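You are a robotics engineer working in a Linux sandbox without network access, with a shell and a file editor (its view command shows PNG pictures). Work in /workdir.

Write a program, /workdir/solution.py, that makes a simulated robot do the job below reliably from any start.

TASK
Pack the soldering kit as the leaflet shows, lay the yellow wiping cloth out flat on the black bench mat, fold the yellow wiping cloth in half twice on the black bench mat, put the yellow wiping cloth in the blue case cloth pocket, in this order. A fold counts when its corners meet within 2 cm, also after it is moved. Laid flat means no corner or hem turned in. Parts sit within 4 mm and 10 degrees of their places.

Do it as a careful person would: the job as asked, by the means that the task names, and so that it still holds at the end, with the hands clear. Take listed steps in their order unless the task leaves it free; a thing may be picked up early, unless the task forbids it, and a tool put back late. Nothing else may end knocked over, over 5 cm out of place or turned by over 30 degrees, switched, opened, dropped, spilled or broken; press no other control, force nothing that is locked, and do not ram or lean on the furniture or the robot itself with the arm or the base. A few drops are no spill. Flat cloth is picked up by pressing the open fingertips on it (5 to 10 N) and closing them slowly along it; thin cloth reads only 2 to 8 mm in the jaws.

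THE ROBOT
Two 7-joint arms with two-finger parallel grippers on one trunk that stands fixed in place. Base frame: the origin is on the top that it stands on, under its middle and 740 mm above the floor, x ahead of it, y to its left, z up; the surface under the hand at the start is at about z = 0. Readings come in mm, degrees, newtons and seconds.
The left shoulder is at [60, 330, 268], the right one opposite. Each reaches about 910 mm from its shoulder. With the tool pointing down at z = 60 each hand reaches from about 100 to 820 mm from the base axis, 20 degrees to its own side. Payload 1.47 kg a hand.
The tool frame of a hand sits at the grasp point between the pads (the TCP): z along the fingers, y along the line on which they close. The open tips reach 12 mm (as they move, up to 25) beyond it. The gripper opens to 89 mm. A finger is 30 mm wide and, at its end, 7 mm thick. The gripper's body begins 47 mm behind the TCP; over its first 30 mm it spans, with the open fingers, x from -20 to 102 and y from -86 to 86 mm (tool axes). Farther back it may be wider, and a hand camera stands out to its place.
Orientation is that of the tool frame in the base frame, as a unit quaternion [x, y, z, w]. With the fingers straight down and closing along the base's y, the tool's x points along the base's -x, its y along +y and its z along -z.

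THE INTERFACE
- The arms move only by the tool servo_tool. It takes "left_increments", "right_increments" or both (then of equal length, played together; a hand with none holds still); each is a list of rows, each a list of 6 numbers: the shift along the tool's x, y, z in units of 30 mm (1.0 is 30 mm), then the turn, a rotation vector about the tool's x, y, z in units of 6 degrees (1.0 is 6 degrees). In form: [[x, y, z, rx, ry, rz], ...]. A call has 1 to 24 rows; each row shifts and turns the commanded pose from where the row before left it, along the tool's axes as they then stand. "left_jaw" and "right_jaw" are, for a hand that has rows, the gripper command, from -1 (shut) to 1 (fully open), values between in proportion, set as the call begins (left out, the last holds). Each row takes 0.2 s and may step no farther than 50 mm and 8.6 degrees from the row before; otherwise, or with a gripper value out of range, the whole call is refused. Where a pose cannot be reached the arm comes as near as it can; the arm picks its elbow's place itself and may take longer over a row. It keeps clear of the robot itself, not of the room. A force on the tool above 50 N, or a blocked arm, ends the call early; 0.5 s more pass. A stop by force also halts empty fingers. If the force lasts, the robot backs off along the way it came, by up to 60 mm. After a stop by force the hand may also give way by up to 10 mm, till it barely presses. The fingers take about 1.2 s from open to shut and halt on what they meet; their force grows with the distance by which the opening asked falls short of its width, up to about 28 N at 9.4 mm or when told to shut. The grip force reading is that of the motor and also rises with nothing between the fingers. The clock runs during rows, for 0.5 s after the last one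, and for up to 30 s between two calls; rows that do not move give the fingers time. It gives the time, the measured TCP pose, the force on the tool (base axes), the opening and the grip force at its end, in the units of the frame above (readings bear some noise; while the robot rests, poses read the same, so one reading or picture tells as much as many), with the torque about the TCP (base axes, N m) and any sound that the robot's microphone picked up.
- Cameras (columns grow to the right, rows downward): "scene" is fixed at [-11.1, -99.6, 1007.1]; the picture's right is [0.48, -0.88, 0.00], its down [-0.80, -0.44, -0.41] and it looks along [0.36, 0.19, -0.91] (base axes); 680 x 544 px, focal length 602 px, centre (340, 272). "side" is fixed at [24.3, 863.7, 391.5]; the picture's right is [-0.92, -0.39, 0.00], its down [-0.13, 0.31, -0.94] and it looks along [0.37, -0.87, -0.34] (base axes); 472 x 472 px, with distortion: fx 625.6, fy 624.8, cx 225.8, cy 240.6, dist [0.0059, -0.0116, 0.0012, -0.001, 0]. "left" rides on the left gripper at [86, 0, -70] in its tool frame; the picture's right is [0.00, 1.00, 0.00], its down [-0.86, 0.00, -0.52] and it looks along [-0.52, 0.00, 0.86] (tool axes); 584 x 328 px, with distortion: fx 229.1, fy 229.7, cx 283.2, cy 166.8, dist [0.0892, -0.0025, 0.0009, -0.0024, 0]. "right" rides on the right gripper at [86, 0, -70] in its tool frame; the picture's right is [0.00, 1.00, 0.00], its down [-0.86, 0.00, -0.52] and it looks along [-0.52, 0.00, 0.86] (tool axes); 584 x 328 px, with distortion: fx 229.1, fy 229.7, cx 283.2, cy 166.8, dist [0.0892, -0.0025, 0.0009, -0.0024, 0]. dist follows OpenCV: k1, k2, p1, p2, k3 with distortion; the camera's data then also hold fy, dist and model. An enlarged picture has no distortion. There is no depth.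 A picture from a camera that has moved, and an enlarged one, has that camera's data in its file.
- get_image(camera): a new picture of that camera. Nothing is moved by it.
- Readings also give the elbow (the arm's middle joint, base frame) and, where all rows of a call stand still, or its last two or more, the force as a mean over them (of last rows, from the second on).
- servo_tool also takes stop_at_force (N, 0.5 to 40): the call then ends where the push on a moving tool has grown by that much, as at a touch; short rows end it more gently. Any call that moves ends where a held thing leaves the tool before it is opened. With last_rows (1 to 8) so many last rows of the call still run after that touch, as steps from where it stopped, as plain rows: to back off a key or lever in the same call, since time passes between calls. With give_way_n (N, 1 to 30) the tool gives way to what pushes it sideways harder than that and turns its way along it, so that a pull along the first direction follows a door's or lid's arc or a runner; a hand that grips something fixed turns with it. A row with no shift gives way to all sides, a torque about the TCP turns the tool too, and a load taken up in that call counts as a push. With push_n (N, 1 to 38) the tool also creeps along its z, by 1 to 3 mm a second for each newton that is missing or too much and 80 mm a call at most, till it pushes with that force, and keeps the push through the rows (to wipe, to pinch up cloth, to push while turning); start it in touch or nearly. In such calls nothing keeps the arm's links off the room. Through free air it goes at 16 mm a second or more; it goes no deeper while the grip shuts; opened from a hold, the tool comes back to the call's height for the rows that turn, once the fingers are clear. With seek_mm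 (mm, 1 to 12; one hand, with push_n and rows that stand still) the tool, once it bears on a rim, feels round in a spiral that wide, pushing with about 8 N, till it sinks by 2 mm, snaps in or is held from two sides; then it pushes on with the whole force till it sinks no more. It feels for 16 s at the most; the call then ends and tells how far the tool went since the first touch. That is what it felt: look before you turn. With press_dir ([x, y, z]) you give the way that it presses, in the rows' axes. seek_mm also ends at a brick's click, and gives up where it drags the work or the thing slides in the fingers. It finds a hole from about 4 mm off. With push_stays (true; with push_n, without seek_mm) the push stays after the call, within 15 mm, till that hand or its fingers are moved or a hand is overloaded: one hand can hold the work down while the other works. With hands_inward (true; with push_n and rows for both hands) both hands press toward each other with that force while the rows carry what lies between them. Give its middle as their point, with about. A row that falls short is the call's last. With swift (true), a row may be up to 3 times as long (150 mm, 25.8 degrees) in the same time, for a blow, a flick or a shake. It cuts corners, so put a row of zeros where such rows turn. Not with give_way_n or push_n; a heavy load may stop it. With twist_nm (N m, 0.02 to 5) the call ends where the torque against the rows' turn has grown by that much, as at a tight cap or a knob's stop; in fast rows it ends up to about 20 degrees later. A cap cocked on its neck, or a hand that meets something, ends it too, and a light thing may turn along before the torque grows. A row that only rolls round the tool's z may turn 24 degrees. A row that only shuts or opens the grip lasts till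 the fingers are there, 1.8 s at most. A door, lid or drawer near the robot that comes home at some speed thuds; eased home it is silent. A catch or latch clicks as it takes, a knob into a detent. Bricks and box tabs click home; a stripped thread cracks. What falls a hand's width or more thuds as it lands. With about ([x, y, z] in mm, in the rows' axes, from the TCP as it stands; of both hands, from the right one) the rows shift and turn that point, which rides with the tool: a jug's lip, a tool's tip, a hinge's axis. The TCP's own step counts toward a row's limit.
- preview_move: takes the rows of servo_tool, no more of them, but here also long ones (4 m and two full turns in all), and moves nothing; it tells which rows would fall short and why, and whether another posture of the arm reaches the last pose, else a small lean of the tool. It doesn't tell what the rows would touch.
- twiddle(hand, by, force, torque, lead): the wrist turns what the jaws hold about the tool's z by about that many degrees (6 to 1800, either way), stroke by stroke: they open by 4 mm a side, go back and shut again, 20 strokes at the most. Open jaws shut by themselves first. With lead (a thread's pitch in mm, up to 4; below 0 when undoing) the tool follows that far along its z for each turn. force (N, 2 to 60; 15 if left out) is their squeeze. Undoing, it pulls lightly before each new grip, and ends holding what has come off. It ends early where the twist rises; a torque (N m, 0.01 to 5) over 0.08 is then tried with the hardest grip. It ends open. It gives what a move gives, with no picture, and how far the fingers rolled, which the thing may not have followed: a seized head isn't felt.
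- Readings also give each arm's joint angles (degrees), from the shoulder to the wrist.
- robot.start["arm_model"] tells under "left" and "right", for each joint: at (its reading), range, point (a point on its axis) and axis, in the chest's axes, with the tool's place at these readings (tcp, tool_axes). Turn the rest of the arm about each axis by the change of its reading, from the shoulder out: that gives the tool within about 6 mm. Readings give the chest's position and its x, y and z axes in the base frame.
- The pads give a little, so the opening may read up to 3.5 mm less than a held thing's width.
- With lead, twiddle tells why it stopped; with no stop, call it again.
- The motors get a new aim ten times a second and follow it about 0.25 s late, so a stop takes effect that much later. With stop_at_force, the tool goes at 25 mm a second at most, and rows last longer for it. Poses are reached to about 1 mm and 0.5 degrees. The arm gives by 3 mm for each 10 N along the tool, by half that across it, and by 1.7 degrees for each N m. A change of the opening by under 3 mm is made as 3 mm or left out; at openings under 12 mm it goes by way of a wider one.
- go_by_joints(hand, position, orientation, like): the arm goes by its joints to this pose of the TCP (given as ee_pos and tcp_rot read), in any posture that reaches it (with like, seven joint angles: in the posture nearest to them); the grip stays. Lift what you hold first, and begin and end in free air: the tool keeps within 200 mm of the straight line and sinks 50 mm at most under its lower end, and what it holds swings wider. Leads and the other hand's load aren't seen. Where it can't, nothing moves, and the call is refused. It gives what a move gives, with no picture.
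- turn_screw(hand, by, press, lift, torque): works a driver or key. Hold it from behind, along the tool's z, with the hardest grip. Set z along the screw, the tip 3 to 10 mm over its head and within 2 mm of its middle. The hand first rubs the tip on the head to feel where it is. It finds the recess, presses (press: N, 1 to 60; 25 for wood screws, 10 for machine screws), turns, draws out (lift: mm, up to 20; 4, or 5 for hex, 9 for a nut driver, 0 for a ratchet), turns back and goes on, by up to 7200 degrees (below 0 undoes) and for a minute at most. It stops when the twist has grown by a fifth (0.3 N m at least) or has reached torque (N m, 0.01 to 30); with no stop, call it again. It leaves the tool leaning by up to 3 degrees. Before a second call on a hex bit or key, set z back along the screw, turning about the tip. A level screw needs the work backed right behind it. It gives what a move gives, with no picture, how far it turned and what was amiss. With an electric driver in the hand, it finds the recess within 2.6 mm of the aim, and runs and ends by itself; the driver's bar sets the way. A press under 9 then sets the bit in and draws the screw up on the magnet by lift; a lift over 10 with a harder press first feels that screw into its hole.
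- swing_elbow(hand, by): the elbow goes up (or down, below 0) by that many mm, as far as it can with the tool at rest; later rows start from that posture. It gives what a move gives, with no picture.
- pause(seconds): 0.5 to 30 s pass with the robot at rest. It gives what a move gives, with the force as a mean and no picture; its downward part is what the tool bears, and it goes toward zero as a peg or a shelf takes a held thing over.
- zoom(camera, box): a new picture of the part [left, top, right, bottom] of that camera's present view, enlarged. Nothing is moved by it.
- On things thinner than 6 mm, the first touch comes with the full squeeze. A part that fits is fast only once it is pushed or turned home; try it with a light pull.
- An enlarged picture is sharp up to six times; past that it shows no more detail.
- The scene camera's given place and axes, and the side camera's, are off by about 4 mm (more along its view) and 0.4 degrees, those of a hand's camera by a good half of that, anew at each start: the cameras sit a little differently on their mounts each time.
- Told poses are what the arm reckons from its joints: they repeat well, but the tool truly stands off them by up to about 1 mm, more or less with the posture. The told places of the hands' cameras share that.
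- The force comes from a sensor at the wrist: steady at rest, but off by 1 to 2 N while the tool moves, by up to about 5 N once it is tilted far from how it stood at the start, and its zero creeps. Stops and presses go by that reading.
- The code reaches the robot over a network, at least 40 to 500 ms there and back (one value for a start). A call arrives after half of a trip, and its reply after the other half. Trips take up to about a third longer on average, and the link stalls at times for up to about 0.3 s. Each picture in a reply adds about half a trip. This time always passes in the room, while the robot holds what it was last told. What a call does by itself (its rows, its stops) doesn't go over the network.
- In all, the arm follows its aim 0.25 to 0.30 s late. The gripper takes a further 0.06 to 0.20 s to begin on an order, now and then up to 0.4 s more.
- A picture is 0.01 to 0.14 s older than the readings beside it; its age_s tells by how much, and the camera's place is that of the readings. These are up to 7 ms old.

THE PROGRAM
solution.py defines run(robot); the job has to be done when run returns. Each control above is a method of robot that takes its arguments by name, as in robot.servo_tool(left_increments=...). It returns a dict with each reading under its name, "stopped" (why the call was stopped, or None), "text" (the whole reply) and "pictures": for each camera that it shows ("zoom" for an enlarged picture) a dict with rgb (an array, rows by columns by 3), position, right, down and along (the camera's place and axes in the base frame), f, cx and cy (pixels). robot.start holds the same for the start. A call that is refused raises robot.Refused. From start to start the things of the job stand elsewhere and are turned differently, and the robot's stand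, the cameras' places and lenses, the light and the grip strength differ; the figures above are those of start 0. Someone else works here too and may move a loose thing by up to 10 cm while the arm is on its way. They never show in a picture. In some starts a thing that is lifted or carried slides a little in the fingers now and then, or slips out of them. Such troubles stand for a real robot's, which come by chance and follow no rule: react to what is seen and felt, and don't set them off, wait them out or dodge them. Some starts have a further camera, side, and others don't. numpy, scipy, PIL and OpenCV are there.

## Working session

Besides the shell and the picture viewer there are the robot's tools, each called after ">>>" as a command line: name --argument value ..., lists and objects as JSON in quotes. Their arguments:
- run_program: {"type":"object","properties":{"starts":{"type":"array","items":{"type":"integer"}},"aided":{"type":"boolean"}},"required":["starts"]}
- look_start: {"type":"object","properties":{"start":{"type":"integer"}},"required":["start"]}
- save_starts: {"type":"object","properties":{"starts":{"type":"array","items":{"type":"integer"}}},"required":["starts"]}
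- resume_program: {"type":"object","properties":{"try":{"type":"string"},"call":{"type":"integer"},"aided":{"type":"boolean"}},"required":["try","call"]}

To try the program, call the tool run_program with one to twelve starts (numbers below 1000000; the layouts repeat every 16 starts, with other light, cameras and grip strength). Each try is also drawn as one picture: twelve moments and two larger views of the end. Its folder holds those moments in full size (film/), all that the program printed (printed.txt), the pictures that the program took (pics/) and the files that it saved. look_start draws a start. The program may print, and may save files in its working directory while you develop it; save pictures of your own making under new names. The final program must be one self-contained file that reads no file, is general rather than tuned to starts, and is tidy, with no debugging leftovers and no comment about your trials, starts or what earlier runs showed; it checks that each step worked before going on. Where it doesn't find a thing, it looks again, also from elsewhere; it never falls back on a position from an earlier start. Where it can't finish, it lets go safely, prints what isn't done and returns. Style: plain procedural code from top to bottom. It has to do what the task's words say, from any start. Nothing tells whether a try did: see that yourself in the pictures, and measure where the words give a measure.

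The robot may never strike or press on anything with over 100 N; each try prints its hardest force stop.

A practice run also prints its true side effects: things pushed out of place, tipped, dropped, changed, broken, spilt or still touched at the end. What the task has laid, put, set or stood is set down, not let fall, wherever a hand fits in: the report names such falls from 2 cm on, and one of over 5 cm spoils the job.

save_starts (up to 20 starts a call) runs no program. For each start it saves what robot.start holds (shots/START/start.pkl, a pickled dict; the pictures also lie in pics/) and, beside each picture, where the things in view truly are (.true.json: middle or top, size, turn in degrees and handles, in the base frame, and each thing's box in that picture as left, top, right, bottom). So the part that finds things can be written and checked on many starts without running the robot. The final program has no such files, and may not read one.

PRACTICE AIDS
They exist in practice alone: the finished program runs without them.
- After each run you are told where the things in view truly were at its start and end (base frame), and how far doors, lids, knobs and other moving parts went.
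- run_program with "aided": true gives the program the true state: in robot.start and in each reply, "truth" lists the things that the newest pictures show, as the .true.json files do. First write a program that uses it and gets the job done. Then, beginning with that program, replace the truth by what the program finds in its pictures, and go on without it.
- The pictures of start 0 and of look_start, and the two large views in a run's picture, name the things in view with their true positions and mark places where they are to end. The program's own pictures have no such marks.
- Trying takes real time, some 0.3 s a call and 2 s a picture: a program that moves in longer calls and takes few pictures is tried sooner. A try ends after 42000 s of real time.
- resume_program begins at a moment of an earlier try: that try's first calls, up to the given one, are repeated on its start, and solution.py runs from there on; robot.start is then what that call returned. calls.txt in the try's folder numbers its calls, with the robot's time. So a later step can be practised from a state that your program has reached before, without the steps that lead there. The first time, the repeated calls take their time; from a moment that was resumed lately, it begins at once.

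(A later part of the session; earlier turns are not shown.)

>>> run_program --starts '[2880,2899,2917,2939,2959,2968,2989,3006,3010,3031,3049,3066]' --aided true

```text
start 2880: the program ran to its end; ended at 822 s after 470 calls; force stops 0; side effects: none; picture: runs/052_start2880/film.png
truly, at the start (base frame, mm): orange gas can middle [416.0, -84.0, 55.0], turned -84.0 degrees; heat gel bottle middle [418.0, 152.0, 40.0], turned -45.0 degrees; red fitting brush middle [262.0, 80.0, 13.0], turned -93.0 degrees; blue fitting brush middle [235.0, 25.0, 13.0], turned -85.0 degrees; small flux tin middle [388.0, 42.0, 18.0], turned 101.0 degrees; green solder reel middle [335.0, 143.0, 23.0], turned 116.0 degrees; red tape spool middle [408.0, -26.0, 14.0], turned -177.0 degrees; brown abrasive block middle [288.0, -53.0, 15.0], turned -81.0 degrees; small olive box middle [221.0, 144.0, 16.0], turned 37.0 degrees; yellow wiping cloth middle [309.0, -221.0, 6.0], its own corners [[175.0, -148.0, 3.0], [167.0, -327.0, 1.0], [441.0, -354.0, 1.0], [446.0, -120.0, 4.0]], 64% lying open; black bench mat top [322.0, 0.0, 2.0], turned 90.0 degrees; blue case cloth pocket top [431.0, 330.0, 4.0], turned 90.0 degrees; soldering kit leaflet middle [595.0, -10.0, 133.0], turned -90.0 degrees; blue soldering case middle [345.0, 330.0, 19.0], turned -90.0 degrees; yellow pipe tail middle [363.0, -386.0, 49.0], turned 90.0 degrees; blue pipe tail middle [311.0, -386.0, 49.0], turned 90.0 degrees
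truly, at the end (base frame, mm): orange gas can middle [314.0, 405.0, 57.0], turned -89.0 degrees; heat gel bottle middle [315.0, 343.0, 42.0], turned -45.0 degrees; red fitting brush middle [314.0, 293.0, 64.0], turned -180.0 degrees; blue fitting brush middle [316.0, 248.0, 64.0], turned 113.0 degrees; small flux tin middle [252.0, 401.0, 20.0], turned 104.0 degrees; green solder reel middle [252.0, 325.0, 25.0], turned 117.0 degrees; red tape spool middle [253.0, 257.0, 16.0], turned -146.0 degrees; brown abrasive block middle [196.0, 377.0, 17.0], turned -91.0 degrees; small olive box middle [196.0, 276.0, 18.0], turned 90.0 degrees; yellow wiping cloth middle [429.0, 320.0, 9.0], its own corners [[362.0, 403.0, 5.0], [365.0, 403.0, 8.0], [361.0, 391.0, 19.0], [376.0, 402.0, 5.0]], 25% lying open; black bench mat top [322.0, 0.0, 2.0], turned 90.0 degrees; blue case cloth pocket top [431.0, 330.0, 4.0], turned 90.0 degrees; manifold leaflet middle [509.0, -670.0, 133.0], turned -90.0 degrees; new cartridge middle [205.0, 665.0, 30.0], turned 90.0 degrees; blue pipe tail middle [311.0, -386.0, 49.0], turned 90.0 degrees; pressure reducer leaflet middle [469.0, 805.0, 133.0], turned -90.0 degrees

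start 2899: the program ran to its end; ended at 973 s after 546 calls; force stops 0; side effects: none; picture: runs/052_start2899/film.png
truly, at the start (base frame, mm): orange gas can middle [390.0, 126.0, 55.0], turned 40.0 degrees; heat gel bottle middle [376.0, 191.0, 40.0], turned 178.0 degrees; red fitting brush middle [274.0, 161.0, 13.0], turned -105.0 degrees; blue fitting brush middle [270.0, 102.0, 13.0], turned -94.0 degrees; small flux tin middle [361.0, 23.0, 18.0], turned -59.0 degrees; green solder reel middle [417.0, 265.0, 23.0], turned 90.0 degrees; red tape spool middle [172.0, 187.0, 14.0], turned -177.0 degrees; brown abrasive block middle [213.0, 31.0, 15.0], turned -50.0 degrees; small olive box middle [217.0, 251.0, 16.0], turned -154.0 degrees; yellow wiping cloth middle [257.0, -123.0, 10.0], its own corners [[124.0, -45.0, 1.0], [117.0, -227.0, 1.0], [390.0, -250.0, 1.0], [392.0, -16.0, 3.0]], 64% lying open; black bench mat top [322.0, 100.0, 2.0], turned 90.0 degrees; blue case cloth pocket top [431.0, 430.0, 4.0], turned 90.0 degrees; blue soldering case middle [345.0, 430.0, 19.0], turned -90.0 degrees; soldering kit leaflet middle [595.0, 90.0, 133.0], turned -90.0 degrees; yellow pipe tail middle [363.0, -286.0, 49.0], turned 90.0 degrees; blue pipe tail middle [311.0, -286.0, 49.0], turned 90.0 degrees
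truly, at the end (base frame, mm): orange gas can middle [314.0, 504.0, 57.0], turned 41.0 degrees; heat gel bottle middle [315.0, 443.0, 42.0], turned 178.0 degrees; red fitting brush middle [314.0, 391.0, 64.0], turned -178.0 degrees; blue fitting brush middle [316.0, 348.0, 64.0], turned -178.0 degrees; small flux tin middle [253.0, 500.0, 20.0], turned -57.0 degrees; green solder reel middle [253.0, 426.0, 25.0], turned 90.0 degrees; red tape spool middle [252.0, 357.0, 16.0], turned -115.0 degrees; brown abrasive block middle [196.0, 478.0, 17.0], turned -91.0 degrees; small olive box middle [196.0, 376.0, 18.0], turned -91.0 degrees; yellow wiping cloth middle [425.0, 411.0, 10.0], its own corners [[362.0, 492.0, 5.0], [368.0, 501.0, 5.0], [364.0, 493.0, 18.0], [362.0, 480.0, 5.0]], 26% lying open; black bench mat top [322.0, 100.0, 2.0], turned 90.0 degrees; blue case cloth pocket top [432.0, 430.0, 4.0], turned 90.0 degrees; manifold leaflet middle [509.0, -570.0, 133.0], turned -90.0 degrees; push-fit stop end middle [194.0, -559.0, 15.0], turned 90.0 degrees; yellow valve handle middle [188.0, -610.0, 10.0], turned -99.0 degrees; push-fit stop end middle [182.0, -506.0, 15.0], turned 90.0 degrees

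start 2917: the program ran to its end; ended at 600 s after 396 calls; force stops 0; side effects: none; picture: runs/052_start2917/film.png
truly, at the start (base frame, mm): orange gas can middle [144.0, -132.0, 54.0], turned -35.0 degrees; heat gel bottle middle [379.0, -120.0, 40.0], turned -20.0 degrees; red fitting brush middle [277.0, -82.0, 13.0], turned -87.0 degrees; blue fitting brush middle [264.0, -140.0, 13.0], turned -89.0 degrees; small flux tin middle [361.0, -231.0, 18.0], turned -56.0 degrees; green solder reel middle [396.0, -12.0, 23.0], turned 59.0 degrees; red tape spool middle [308.0, -8.0, 14.0], turned 142.0 degrees; brown abrasive block middle [266.0, -235.0, 15.0], turned 95.0 degrees; small olive box middle [193.0, 25.0, 16.0], turned -14.0 degrees; yellow wiping cloth middle [296.0, -385.0, 9.0], its own corners [[164.0, -305.0, 3.0], [154.0, -486.0, 1.0], [426.0, -516.0, 1.0], [434.0, -282.0, 3.0]], 64% lying open; black bench mat top [323.0, -150.0, 2.0], turned 90.0 degrees; blue case cloth pocket top [431.0, 180.0, 4.0], turned 90.0 degrees; yellow pipe tail middle [363.0, -536.0, 49.0], turned 90.0 degrees; blue pipe tail middle [311.0, -536.0, 49.0], turned 90.0 degrees; soldering kit leaflet middle [595.0, -160.0, 133.0], turned -90.0 degrees; red pipe tail middle [259.0, -536.0, 49.0], turned 90.0 degrees
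truly, at the end (base frame, mm): orange gas can middle [314.0, 255.0, 57.0], turned -34.0 degrees; heat gel bottle middle [315.0, 193.0, 42.0], turned -20.0 degrees; red fitting brush middle [316.0, 142.0, 64.0], turned 166.0 degrees; blue fitting brush middle [315.0, 97.0, 64.0], turned 176.0 degrees; small flux tin middle [253.0, 250.0, 20.0], turned -57.0 degrees; green solder reel middle [253.0, 176.0, 25.0], turned 59.0 degrees; red tape spool middle [252.0, 107.0, 16.0], turned 140.0 degrees; brown abrasive block middle [196.0, 229.0, 17.0], turned 90.0 degrees; small olive box middle [196.0, 125.0, 18.0], turned -91.0 degrees; yellow wiping cloth middle [429.0, 166.0, 11.0], its own corners [[370.0, 251.0, 5.0], [368.0, 251.0, 13.0], [369.0, 240.0, 31.0], [373.0, 240.0, 5.0]], 26% lying open; black bench mat top [323.0, -150.0, 2.0], turned 90.0 degrees; blue case cloth pocket top [432.0, 180.0, 4.0], turned 90.0 degrees; pressure reducer leaflet middle [469.0, 655.0, 133.0], turned -90.0 degrees; blue pipe tail middle [311.0, -536.0, 49.0], turned 90.0 degrees; yellow pipe tail middle [363.0, -536.0, 49.0], turned 90.0 degrees; red pipe tail middle [259.0, -536.0, 49.0], turned 90.0 degrees

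start 2939: the program ran to its end; ended at 658 s after 450 calls; force stops 0; side effects: none; picture: runs/052_start2939/film.png
truly, at the start (base frame, mm): orange gas can middle [417.0, -236.0, 55.0], turned -126.0 degrees; heat gel bottle middle [177.0, -150.0, 40.0], turned 168.0 degrees; red fitting brush middle [275.0, -120.0, 13.0], turned -89.0 degrees; blue fitting brush middle [278.0, -178.0, 13.0], turned -83.0 degrees; small flux tin middle [385.0, -162.0, 18.0], turned 90.0 degrees; green solder reel middle [430.0, -90.0, 23.0], turned 159.0 degrees; red tape spool middle [346.0, -257.0, 14.0], turned 71.0 degrees; brown abrasive block middle [208.0, -238.0, 15.0], turned 170.0 degrees; small olive box middle [268.0, -49.0, 16.0], turned -135.0 degrees; yellow wiping cloth middle [309.0, -421.0, 6.0], its own corners [[175.0, -348.0, 3.0], [168.0, -527.0, 1.0], [441.0, -554.0, 1.0], [446.0, -319.0, 4.0]], 64% lying open; black bench mat top [323.0, -200.0, 2.0], turned 90.0 degrees; blue case cloth pocket top [431.0, 130.0, 4.0], turned 90.0 degrees; yellow pipe tail middle [363.0, -586.0, 49.0], turned 90.0 degrees; soldering kit leaflet middle [595.0, -210.0, 133.0], turned -90.0 degrees; blue pipe tail middle [311.0, -586.0, 49.0], turned 90.0 degrees; blue soldering case middle [345.0, 130.0, 19.0], turned -90.0 degrees
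truly, at the end (base frame, mm): orange gas can middle [316.0, 205.0, 57.0], turned -127.0 degrees; heat gel bottle middle [314.0, 144.0, 42.0], turned 166.0 degrees; red fitting brush middle [316.0, 93.0, 64.0], turned 179.0 degrees; blue fitting brush middle [315.0, 49.0, 64.0], turned 180.0 degrees; small flux tin middle [254.0, 200.0, 20.0], turned 90.0 degrees; green solder reel middle [254.0, 126.0, 25.0], turned 160.0 degrees; red tape spool middle [252.0, 57.0, 16.0], turned 73.0 degrees; brown abrasive block middle [196.0, 178.0, 17.0], turned 91.0 degrees; small olive box middle [196.0, 76.0, 18.0], turned -90.0 degrees; yellow wiping cloth middle [426.0, 125.0, 9.0], its own corners [[366.0, 209.0, 5.0], [368.0, 212.0, 9.0], [363.0, 200.0, 11.0], [372.0, 207.0, 5.0]], 26% lying open; black bench mat top [323.0, -200.0, 2.0], turned 90.0 degrees; blue case cloth pocket top [431.0, 130.0, 4.0], turned 90.0 degrees; pressure reducer leaflet middle [468.0, 605.0, 133.0], turned -90.0 degrees; blue pipe tail middle [311.0, -586.0, 49.0], turned 90.0 degrees; yellow pipe tail middle [363.0, -586.0, 49.0], turned 90.0 degrees; red pipe tail middle [259.0, -586.0, 49.0], turned 90.0 degrees

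start 2959: the program ran to its end; ended at 791 s after 410 calls; force stops 0; side effects: none; picture: runs/052_start2959/film.png
truly, at the start (base frame, mm): orange gas can middle [439.0, -145.0, 55.0], turned 21.0 degrees; heat gel bottle middle [458.0, 14.0, 40.0], turned 153.0 degrees; red fitting brush middle [272.0, -26.0, 13.0], turned -97.0 degrees; blue fitting brush middle [237.0, -79.0, 13.0], turned -85.0 degrees; small flux tin middle [353.0, -159.0, 18.0], turned -89.0 degrees; green solder reel middle [388.0, -37.0, 23.0], turned -59.0 degrees; red tape spool middle [203.0, 37.0, 14.0], turned -10.0 degrees; brown abrasive block middle [301.0, 50.0, 15.0], turned -175.0 degrees; small olive box middle [260.0, -192.0, 16.0], turned -12.0 degrees; yellow wiping cloth middle [309.0, -321.0, 6.0], its own corners [[175.0, -248.0, 3.0], [167.0, -427.0, 1.0], [441.0, -454.0, 1.0], [446.0, -220.0, 4.0]], 64% lying open; black bench mat top [322.0, -100.0, 2.0], turned 90.0 degrees; blue case cloth pocket top [431.0, 230.0, 4.0], turned 90.0 degrees; soldering kit leaflet middle [595.0, -110.0, 133.0], turned -90.0 degrees; yellow pipe tail middle [363.0, -486.0, 49.0], turned 90.0 degrees; blue pipe tail middle [311.0, -486.0, 49.0], turned 90.0 degrees; red pipe tail middle [259.0, -486.0, 49.0], turned 90.0 degrees
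truly, at the end (base frame, mm): orange gas can middle [314.0, 305.0, 57.0], turned 22.0 degrees; heat gel bottle middle [314.0, 244.0, 42.0], turned 153.0 degrees; red fitting brush middle [314.0, 193.0, 64.0], turned -179.0 degrees; blue fitting brush middle [314.0, 149.0, 64.0], turned -177.0 degrees; small flux tin middle [252.0, 300.0, 20.0], turned -90.0 degrees; green solder reel middle [254.0, 227.0, 25.0], turned -60.0 degrees; red tape spool middle [253.0, 157.0, 16.0], turned -11.0 degrees; brown abrasive block middle [195.0, 278.0, 17.0], turned 90.0 degrees; small olive box middle [196.0, 175.0, 18.0], turned -90.0 degrees; yellow wiping cloth middle [430.0, 211.0, 10.0], its own corners [[369.0, 296.0, 7.0], [370.0, 293.0, 10.0], [366.0, 287.0, 23.0], [374.0, 290.0, 5.0]], 25% lying open; black bench mat top [322.0, -100.0, 2.0], turned 90.0 degrees; blue case cloth pocket top [431.0, 230.0, 4.0], turned 90.0 degrees; pressure reducer leaflet middle [469.0, 705.0, 133.0], turned -90.0 degrees; blue pipe tail middle [311.0, -486.0, 49.0], turned 90.0 degrees; yellow pipe tail middle [363.0, -486.0, 49.0], turned 90.0 degrees; red pipe tail middle [259.0, -486.0, 49.0], turned 90.0 degrees

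start 2968: the program ran to its end; ended at 982 s after 614 calls; force stops 1, the hardest at 50 N; side effects: none; picture: runs/052_start2968/film.png
truly, at the start (base frame, mm): orange gas can middle [393.0, 208.0, 55.0], turned 156.0 degrees; heat gel bottle middle [258.0, 232.0, 40.0], turned -124.0 degrees; red fitting brush middle [275.0, 175.0, 13.0], turned -90.0 degrees; blue fitting brush middle [279.0, 135.0, 13.0], turned -90.0 degrees; small flux tin middle [440.0, 26.0, 18.0], turned -74.0 degrees; green solder reel middle [411.0, 129.0, 23.0], turned -109.0 degrees; red tape spool middle [297.0, 6.0, 14.0], turned -52.0 degrees; brown abrasive block middle [185.0, 56.0, 15.0], turned 13.0 degrees; small olive box middle [153.0, 169.0, 16.0], turned -138.0 degrees; yellow wiping cloth middle [261.0, -132.0, 9.0], its own corners [[128.0, -57.0, 1.0], [123.0, -240.0, 1.0], [396.0, -259.0, 1.0], [395.0, -24.0, 3.0]], 63% lying open; black bench mat top [323.0, 100.0, 2.0], turned 90.0 degrees; blue case cloth pocket top [431.0, 430.0, 4.0], turned 90.0 degrees; soldering kit leaflet middle [595.0, 90.0, 133.0], turned -90.0 degrees; blue soldering case middle [345.0, 430.0, 19.0], turned -90.0 degrees; yellow pipe tail middle [363.0, -286.0, 49.0], turned 90.0 degrees; blue pipe tail middle [311.0, -286.0, 49.0], turned 90.0 degrees
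truly, at the end (base frame, mm): orange gas can middle [315.0, 504.0, 57.0], turned 33.0 degrees; heat gel bottle middle [315.0, 443.0, 42.0], turned -122.0 degrees; red fitting brush middle [315.0, 392.0, 64.0], turned 178.0 degrees; blue fitting brush middle [315.0, 348.0, 64.0], turned 179.0 degrees; small flux tin middle [254.0, 501.0, 20.0], turned -75.0 degrees; green solder reel middle [254.0, 426.0, 25.0], turned -104.0 degrees; red tape spool middle [253.0, 358.0, 16.0], turned -51.0 degrees; brown abrasive block middle [196.0, 477.0, 17.0], turned 90.0 degrees; small olive box middle [195.0, 376.0, 18.0], turned 90.0 degrees; yellow wiping cloth middle [373.0, 204.0, 7.0], its own corners [[319.0, 286.0, 3.0], [322.0, 301.0, 3.0], [316.0, 297.0, 3.0], [320.0, 265.0, 3.0]], 27% lying open; black bench mat top [323.0, 100.0, 2.0], turned 90.0 degrees; blue case cloth pocket top [431.0, 430.0, 4.0], turned 90.0 degrees; manifold leaflet middle [509.0, -570.0, 133.0], turned -90.0 degrees; yellow valve handle middle [188.0, -610.0, 10.0], turned -99.0 degrees; blue soldering case middle [345.0, 430.0, 19.0], turned -90.0 degrees; push-fit stop end middle [194.0, -453.0, 15.0], turned 90.0 degrees
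Not done: the cloth is not in the pocket

start 2989: the program ran to its end; ended at 1021 s after 503 calls; force stops 0; side effects: none; picture: runs/052_start2989/film.png
truly, at the start (base frame, mm): orange gas can middle [250.0, 136.0, 55.0], turned -14.0 degrees; heat gel bottle middle [410.0, 126.0, 40.0], turned 23.0 degrees; red fitting brush middle [288.0, 69.0, 13.0], turned -90.0 degrees; blue fitting brush middle [286.0, -3.0, 13.0], turned -90.0 degrees; small flux tin middle [402.0, 56.0, 18.0], turned -2.0 degrees; green solder reel middle [356.0, -70.0, 23.0], turned 85.0 degrees; red tape spool middle [154.0, 45.0, 14.0], turned 54.0 degrees; brown abrasive block middle [247.0, -91.0, 15.0], turned -33.0 degrees; small olive box middle [165.0, 146.0, 16.0], turned -16.0 degrees; yellow wiping cloth middle [339.0, -221.0, 10.0], its own corners [[207.0, -139.0, 3.0], [196.0, -319.0, 1.0], [468.0, -352.0, 1.0], [479.0, -119.0, 3.0]], 64% lying open; black bench mat top [323.0, 0.0, 2.0], turned 90.0 degrees; blue case cloth pocket top [431.0, 330.0, 4.0], turned 90.0 degrees; soldering kit leaflet middle [595.0, -10.0, 133.0], turned -90.0 degrees; blue soldering case middle [345.0, 330.0, 19.0], turned -90.0 degrees; yellow pipe tail middle [363.0, -386.0, 49.0], turned 90.0 degrees; blue pipe tail middle [311.0, -386.0, 49.0], turned 90.0 degrees
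truly, at the end (base frame, mm): orange gas can middle [316.0, 404.0, 57.0], turned -15.0 degrees; heat gel bottle middle [314.0, 343.0, 42.0], turned 22.0 degrees; red fitting brush middle [314.0, 292.0, 64.0], turned 179.0 degrees; blue fitting brush middle [316.0, 248.0, 64.0], turned 154.0 degrees; small flux tin middle [252.0, 399.0, 20.0], turned -53.0 degrees; green solder reel middle [253.0, 326.0, 25.0], turned 85.0 degrees; red tape spool middle [254.0, 257.0, 16.0], turned 65.0 degrees; brown abrasive block middle [196.0, 377.0, 17.0], turned -91.0 degrees; small olive box middle [196.0, 275.0, 18.0], turned -90.0 degrees; yellow wiping cloth middle [427.0, 319.0, 10.0], its own corners [[366.0, 401.0, 21.0], [365.0, 396.0, 23.0], [363.0, 390.0, 26.0], [374.0, 395.0, 5.0]], 25% lying open; black bench mat top [323.0, 0.0, 2.0], turned 90.0 degrees; blue case cloth pocket top [432.0, 330.0, 4.0], turned 90.0 degrees; manifold leaflet middle [509.0, -670.0, 133.0], turned -90.0 degrees; new cartridge middle [205.0, 665.0, 30.0], turned 90.0 degrees; blue pipe tail middle [311.0, -386.0, 49.0], turned 90.0 degrees; yellow pipe tail middle [363.0, -386.0, 49.0], turned 90.0 degrees

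start 3006: the program ran to its end; ended at 746 s after 458 calls; force stops 0; side effects: none; picture: runs/052_start3006/film.png
truly, at the start (base frame, mm): orange gas can middle [407.0, 72.0, 55.0], turned -15.0 degrees; heat gel bottle middle [372.0, 142.0, 40.0], turned 36.0 degrees; red fitting brush middle [303.0, 54.0, 13.0], turned -81.0 degrees; blue fitting brush middle [368.0, -4.0, 13.0], turned -90.0 degrees; small flux tin middle [161.0, 74.0, 18.0], turned 126.0 degrees; green solder reel middle [298.0, 134.0, 23.0], turned 163.0 degrees; red tape spool middle [263.0, -79.0, 14.0], turned -82.0 degrees; brown abrasive block middle [201.0, -99.0, 15.0], turned -98.0 degrees; small olive box middle [215.0, 148.0, 16.0], turned -6.0 degrees; yellow wiping cloth middle [335.0, -220.0, 10.0], its own corners [[215.0, -136.0, 16.0], [192.0, -320.0, 1.0], [464.0, -350.0, 1.0], [475.0, -121.0, 3.0]], 64% lying open; black bench mat top [322.0, 0.0, 2.0], turned 90.0 degrees; blue case cloth pocket top [431.0, 330.0, 4.0], turned 90.0 degrees; soldering kit leaflet middle [595.0, -10.0, 133.0], turned -90.0 degrees; blue soldering case middle [345.0, 330.0, 19.0], turned -90.0 degrees; yellow pipe tail middle [363.0, -386.0, 49.0], turned 90.0 degrees; blue pipe tail middle [311.0, -386.0, 49.0], turned 90.0 degrees
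truly, at the end (base frame, mm): orange gas can middle [315.0, 405.0, 57.0], turned -17.0 degrees; heat gel bottle middle [315.0, 343.0, 42.0], turned 36.0 degrees; red fitting brush middle [314.0, 292.0, 64.0], turned -179.0 degrees; blue fitting brush middle [314.0, 248.0, 64.0], turned 180.0 degrees; small flux tin middle [252.0, 400.0, 20.0], turned 127.0 degrees; green solder reel middle [253.0, 326.0, 25.0], turned 163.0 degrees; red tape spool middle [252.0, 257.0, 16.0], turned -81.0 degrees; brown abrasive block middle [197.0, 378.0, 17.0], turned -90.0 degrees; small olive box middle [195.0, 275.0, 18.0], turned -90.0 degrees; yellow wiping cloth middle [437.0, 314.0, 11.0], its own corners [[358.0, 401.0, 12.0], [420.0, 325.0, 25.0], [484.0, 306.0, 10.0], [406.0, 334.0, 5.0]], 26% lying open; black bench mat top [322.0, 0.0, 2.0], turned 90.0 degrees; blue case cloth pocket top [431.0, 330.0, 4.0], turned 90.0 degrees; manifold leaflet middle [509.0, -670.0, 133.0], turned -90.0 degrees; push-fit stop end middle [194.0, -553.0, 15.0], turned 90.0 degrees; blue pipe tail middle [311.0, -386.0, 49.0], turned 90.0 degrees; pressure reducer leaflet middle [468.0, 805.0, 133.0], turned -90.0 degrees

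start 3010: the program ran to its end; ended at 794 s after 478 calls; force stops 0; side effects: none; picture: runs/052_start3010/film.png
truly, at the start (base frame, mm): orange gas can middle [353.0, -46.0, 55.0], turned 63.0 degrees; heat gel bottle middle [300.0, 157.0, 40.0], turned 151.0 degrees; red fitting brush middle [269.0, 68.0, 13.0], turned -103.0 degrees; blue fitting brush middle [240.0, -13.0, 13.0], turned -92.0 degrees; small flux tin middle [386.0, 68.0, 18.0], turned -91.0 degrees; green solder reel middle [393.0, 159.0, 23.0], turned 167.0 degrees; red tape spool middle [424.0, -3.0, 14.0], turned -36.0 degrees; brown abrasive block middle [174.0, -62.0, 15.0], turned -7.0 degrees; small olive box middle [197.0, 145.0, 16.0], turned -27.0 degrees; yellow wiping cloth middle [309.0, -221.0, 6.0], its own corners [[175.0, -148.0, 3.0], [168.0, -327.0, 1.0], [441.0, -354.0, 1.0], [446.0, -119.0, 4.0]], 64% lying open; black bench mat top [322.0, 0.0, 2.0], turned 90.0 degrees; blue case cloth pocket top [431.0, 330.0, 4.0], turned 90.0 degrees; blue soldering case middle [345.0, 330.0, 19.0], turned -90.0 degrees; soldering kit leaflet middle [595.0, -10.0, 133.0], turned -90.0 degrees; yellow pipe tail middle [363.0, -386.0, 49.0], turned 90.0 degrees; blue pipe tail middle [311.0, -386.0, 49.0], turned 90.0 degrees
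truly, at the end (base frame, mm): orange gas can middle [315.0, 405.0, 57.0], turned 64.0 degrees; heat gel bottle middle [315.0, 344.0, 42.0], turned 150.0 degrees; red fitting brush middle [315.0, 292.0, 64.0], turned -180.0 degrees; blue fitting brush middle [314.0, 247.0, 64.0], turned 180.0 degrees; small flux tin middle [252.0, 400.0, 20.0], turned -92.0 degrees; green solder reel middle [252.0, 326.0, 25.0], turned 168.0 degrees; red tape spool middle [252.0, 257.0, 16.0], turned -37.0 degrees; brown abrasive block middle [196.0, 378.0, 17.0], turned -91.0 degrees; small olive box middle [195.0, 275.0, 18.0], turned -90.0 degrees; yellow wiping cloth middle [431.0, 307.0, 14.0], its own corners [[356.0, 330.0, 5.0], [349.0, 370.0, 6.0], [343.0, 358.0, 20.0], [393.0, 272.0, 5.0]], 25% lying open; black bench mat top [322.0, 0.0, 2.0], turned 90.0 degrees; blue case cloth pocket top [431.0, 330.0, 4.0], turned 90.0 degrees; manifold leaflet middle [509.0, -670.0, 133.0], turned -90.0 degrees; new cartridge middle [205.0, 665.0, 30.0], turned 90.0 degrees; push-fit stop end middle [194.0, -553.0, 15.0], turned 90.0 degrees; blue pipe tail middle [311.0, -386.0, 49.0], turned 90.0 degrees

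start 3031: the program ran to its end; ended at 794 s after 488 calls; force stops 0; side effects: none; picture: runs/052_start3031/film.png
truly, at the start (base frame, mm): orange gas can middle [412.0, 37.0, 55.0], turned 143.0 degrees; heat gel bottle middle [316.0, 139.0, 40.0], turned -6.0 degrees; red fitting brush middle [275.0, 75.0, 13.0], turned -90.0 degrees; blue fitting brush middle [299.0, 26.0, 13.0], turned -87.0 degrees; small flux tin middle [343.0, -44.0, 18.0], turned 78.0 degrees; green solder reel middle [194.0, 127.0, 23.0], turned 86.0 degrees; red tape spool middle [417.0, 113.0, 14.0], turned -161.0 degrees; brown abrasive block middle [213.0, -64.0, 15.0], turned -103.0 degrees; small olive box middle [252.0, 148.0, 16.0], turned -88.0 degrees; yellow wiping cloth middle [321.0, -236.0, 10.0], its own corners [[188.0, -158.0, 3.0], [180.0, -339.0, 1.0], [453.0, -366.0, 1.0], [459.0, -132.0, 3.0]], 64% lying open; black bench mat top [323.0, 0.0, 2.0], turned 90.0 degrees; blue case cloth pocket top [431.0, 330.0, 4.0], turned 90.0 degrees; blue soldering case middle [345.0, 330.0, 19.0], turned -90.0 degrees; soldering kit leaflet middle [595.0, -10.0, 133.0], turned -90.0 degrees; yellow pipe tail middle [363.0, -386.0, 49.0], turned 90.0 degrees; blue pipe tail middle [311.0, -386.0, 49.0], turned 90.0 degrees
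truly, at the end (base frame, mm): orange gas can middle [315.0, 405.0, 57.0], turned 144.0 degrees; heat gel bottle middle [315.0, 343.0, 42.0], turned -6.0 degrees; red fitting brush middle [314.0, 291.0, 64.0], turned 180.0 degrees; blue fitting brush middle [316.0, 248.0, 64.0], turned -177.0 degrees; small flux tin middle [254.0, 400.0, 20.0], turned 55.0 degrees; green solder reel middle [253.0, 326.0, 25.0], turned 86.0 degrees; red tape spool middle [252.0, 258.0, 16.0], turned -162.0 degrees; brown abrasive block middle [196.0, 377.0, 17.0], turned -90.0 degrees; small olive box middle [195.0, 275.0, 18.0], turned -90.0 degrees; yellow wiping cloth middle [424.0, 318.0, 11.0], its own corners [[365.0, 394.0, 5.0], [370.0, 404.0, 13.0], [361.0, 391.0, 33.0], [378.0, 393.0, 5.0]], 25% lying open; black bench mat top [323.0, 0.0, 2.0], turned 90.0 degrees; blue case cloth pocket top [432.0, 330.0, 4.0], turned 90.0 degrees; manifold leaflet middle [509.0, -670.0, 133.0], turned -90.0 degrees; new cartridge middle [205.0, 665.0, 30.0], turned 90.0 degrees; pressure reducer leaflet middle [469.0, 805.0, 133.0], turned -90.0 degrees; push-fit stop end middle [194.0, -553.0, 15.0], turned 90.0 degrees

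start 3049: the program ran to its end; ended at 621 s after 381 calls; force stops 0; side effects: none; picture: runs/052_start3049/film.png
truly, at the start (base frame, mm): orange gas can middle [422.0, 76.0, 55.0], turned -108.0 degrees; heat gel bottle middle [442.0, 143.0, 40.0], turned -30.0 degrees; red fitting brush middle [272.0, 73.0, 13.0], turned -88.0 degrees; blue fitting brush middle [283.0, 17.0, 13.0], turned -102.0 degrees; small flux tin middle [434.0, -56.0, 18.0], turned -84.0 degrees; green solder reel middle [345.0, 158.0, 23.0], turned -143.0 degrees; red tape spool middle [342.0, -101.0, 14.0], turned 2.0 degrees; brown abrasive block middle [157.0, -32.0, 15.0], turned 14.0 degrees; small olive box middle [204.0, 136.0, 16.0], turned -97.0 degrees; yellow wiping cloth middle [309.0, -221.0, 6.0], its own corners [[175.0, -148.0, 3.0], [168.0, -327.0, 1.0], [441.0, -354.0, 1.0], [446.0, -119.0, 4.0]], 64% lying open; black bench mat top [322.0, 0.0, 2.0], turned 90.0 degrees; blue case cloth pocket top [431.0, 330.0, 4.0], turned 90.0 degrees; yellow pipe tail middle [363.0, -386.0, 49.0], turned 90.0 degrees; soldering kit leaflet middle [595.0, -10.0, 133.0], turned -90.0 degrees; blue pipe tail middle [311.0, -386.0, 49.0], turned 90.0 degrees; red pipe tail middle [259.0, -386.0, 49.0], turned 90.0 degrees
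truly, at the end (base frame, mm): orange gas can middle [316.0, 405.0, 57.0], turned -107.0 degrees; heat gel bottle middle [315.0, 342.0, 42.0], turned -30.0 degrees; red fitting brush middle [316.0, 292.0, 64.0], turned 178.0 degrees; blue fitting brush middle [316.0, 247.0, 64.0], turned 178.0 degrees; small flux tin middle [253.0, 400.0, 20.0], turned -84.0 degrees; green solder reel middle [253.0, 327.0, 25.0], turned -143.0 degrees; red tape spool middle [252.0, 257.0, 16.0], turned 3.0 degrees; brown abrasive block middle [195.0, 378.0, 17.0], turned 89.0 degrees; small olive box middle [196.0, 275.0, 18.0], turned -90.0 degrees; yellow wiping cloth middle [411.0, 242.0, 20.0], its own corners [[407.0, 260.0, 5.0], [372.0, 384.0, 5.0], [371.0, 384.0, 8.0], [305.0, 129.0, 3.0]], 38% lying open; black bench mat top [322.0, 0.0, 2.0], turned 90.0 degrees; blue case cloth pocket top [432.0, 330.0, 4.0], turned 90.0 degrees; manifold leaflet middle [509.0, -670.0, 133.0], turned -90.0 degrees; new cartridge middle [205.0, 665.0, 30.0], turned 90.0 degrees; blue pipe tail middle [311.0, -386.0, 49.0], turned 90.0 degrees; pressure reducer leaflet middle [468.0, 805.0, 133.0], turned -90.0 degrees
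Not done: the cloth is not in the pocket

start 3066: the program ran to its end; ended at 739 s after 471 calls; force stops 0; side effects: none; picture: runs/052_start3066/film.png
truly, at the start (base frame, mm): orange gas can middle [400.0, 23.0, 55.0], turned 100.0 degrees; heat gel bottle middle [413.0, 119.0, 40.0], turned 48.0 degrees; red fitting brush middle [272.0, 64.0, 13.0], turned -105.0 degrees; blue fitting brush middle [273.0, -33.0, 13.0], turned -107.0 degrees; small flux tin middle [423.0, -58.0, 18.0], turned -27.0 degrees; green solder reel middle [290.0, 146.0, 23.0], turned 38.0 degrees; red tape spool middle [149.0, 45.0, 14.0], turned -128.0 degrees; brown abrasive block middle [146.0, -36.0, 15.0], turned 162.0 degrees; small olive box middle [182.0, 160.0, 16.0], turned 69.0 degrees; yellow wiping cloth middle [309.0, -221.0, 6.0], its own corners [[175.0, -148.0, 3.0], [168.0, -327.0, 1.0], [441.0, -354.0, 1.0], [446.0, -119.0, 4.0]], 64% lying open; black bench mat top [322.0, 0.0, 2.0], turned 90.0 degrees; blue case cloth pocket top [431.0, 330.0, 4.0], turned 90.0 degrees; soldering kit leaflet middle [595.0, -10.0, 133.0], turned -90.0 degrees; yellow pipe tail middle [363.0, -386.0, 49.0], turned 90.0 degrees; blue soldering case middle [345.0, 330.0, 19.0], turned -90.0 degrees; blue pipe tail middle [311.0, -386.0, 49.0], turned 90.0 degrees
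truly, at the end (base frame, mm): orange gas can middle [316.0, 404.0, 57.0], turned 100.0 degrees; heat gel bottle middle [314.0, 344.0, 42.0], turned 48.0 degrees; red fitting brush middle [314.0, 293.0, 64.0], turned 176.0 degrees; blue fitting brush middle [315.0, 248.0, 64.0], turned 178.0 degrees; small flux tin middle [252.0, 400.0, 20.0], turned -28.0 degrees; green solder reel middle [252.0, 326.0, 25.0], turned 37.0 degrees; red tape spool middle [253.0, 258.0, 16.0], turned -116.0 degrees; brown abrasive block middle [196.0, 378.0, 17.0], turned 90.0 degrees; small olive box middle [196.0, 275.0, 18.0], turned 90.0 degrees; yellow wiping cloth middle [424.0, 309.0, 11.0], its own corners [[363.0, 403.0, 6.0], [369.0, 404.0, 13.0], [364.0, 394.0, 16.0], [343.0, 300.0, 34.0]], 29% lying open; black bench mat top [322.0, 0.0, 2.0], turned 90.0 degrees; blue case cloth pocket top [431.0, 330.0, 4.0], turned 90.0 degrees; manifold leaflet middle [509.0, -670.0, 133.0], turned -90.0 degrees; new cartridge middle [205.0, 665.0, 30.0], turned 90.0 degrees; blue pipe tail middle [311.0, -386.0, 49.0], turned 90.0 degrees; yellow pipe tail middle [363.0, -386.0, 49.0], turned 90.0 degrees
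```

>>> resume_program --try "051_start2818" --call 582 --aided true

```text
start 2818: the program ran to its end; ended at 866 s after 27 calls; force stops 0; side effects: sk cloth is still touched; picture: runs/053_start2818/film.png
truly, at the start (base frame, mm): orange gas can middle [353.0, -46.0, 55.0], turned 63.0 degrees; heat gel bottle middle [300.0, 157.0, 40.0], turned 151.0 degrees; red fitting brush middle [269.0, 68.0, 13.0], turned -103.0 degrees; blue fitting brush middle [240.0, -13.0, 13.0], turned -92.0 degrees; small flux tin middle [386.0, 68.0, 18.0], turned -91.0 degrees; green solder reel middle [393.0, 159.0, 23.0], turned 167.0 degrees; red tape spool middle [424.0, -3.0, 14.0], turned -36.0 degrees; brown abrasive block middle [174.0, -62.0, 15.0], turned -7.0 degrees; small olive box middle [197.0, 145.0, 16.0], turned -27.0 degrees; yellow wiping cloth middle [309.0, -221.0, 6.0], its own corners [[175.0, -148.0, 3.0], [168.0, -327.0, 1.0], [441.0, -354.0, 1.0], [446.0, -119.0, 4.0]], 64% lying open; black bench mat top [322.0, 0.0, 2.0], turned 90.0 degrees; blue case cloth pocket top [431.0, 330.0, 4.0], turned 90.0 degrees; soldering kit leaflet middle [595.0, -10.0, 133.0], turned -90.0 degrees; blue soldering case middle [345.0, 330.0, 19.0], turned -90.0 degrees; yellow pipe tail middle [363.0, -386.0, 49.0], turned 90.0 degrees; blue pipe tail middle [311.0, -386.0, 49.0], turned 90.0 degrees
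truly, at the end (base frame, mm): orange gas can middle [314.0, 410.0, 57.0], turned 65.0 degrees; heat gel bottle middle [316.0, 348.0, 42.0], turned 151.0 degrees; red fitting brush middle [315.0, 297.0, 64.0], turned 89.0 degrees; blue fitting brush middle [315.0, 253.0, 64.0], turned -180.0 degrees; small flux tin middle [251.0, 406.0, 20.0], turned -93.0 degrees; green solder reel middle [253.0, 331.0, 25.0], turned 171.0 degrees; red tape spool middle [252.0, 262.0, 16.0], turned -23.0 degrees; brown abrasive block middle [195.0, 384.0, 17.0], turned -90.0 degrees; small olive box middle [196.0, 281.0, 18.0], turned -90.0 degrees; yellow wiping cloth middle [365.0, 73.0, 21.0], its own corners [[336.0, 154.0, 85.0], [316.0, 152.0, 68.0], [290.0, 22.0, 3.0], [312.0, 166.0, 3.0]], 26% lying open; black bench mat top [322.0, 0.0, 2.0], turned 90.0 degrees; blue case cloth pocket top [432.0, 336.0, 4.0], turned 90.0 degrees; blue soldering case middle [345.0, 336.0, 19.0], turned -90.0 degrees; soldering kit leaflet middle [595.0, -10.0, 133.0], turned -90.0 degrees; manifold leaflet middle [509.0, -670.0, 133.0], turned -90.0 degrees; blue pipe tail middle [311.0, -386.0, 49.0], turned 90.0 degrees
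```

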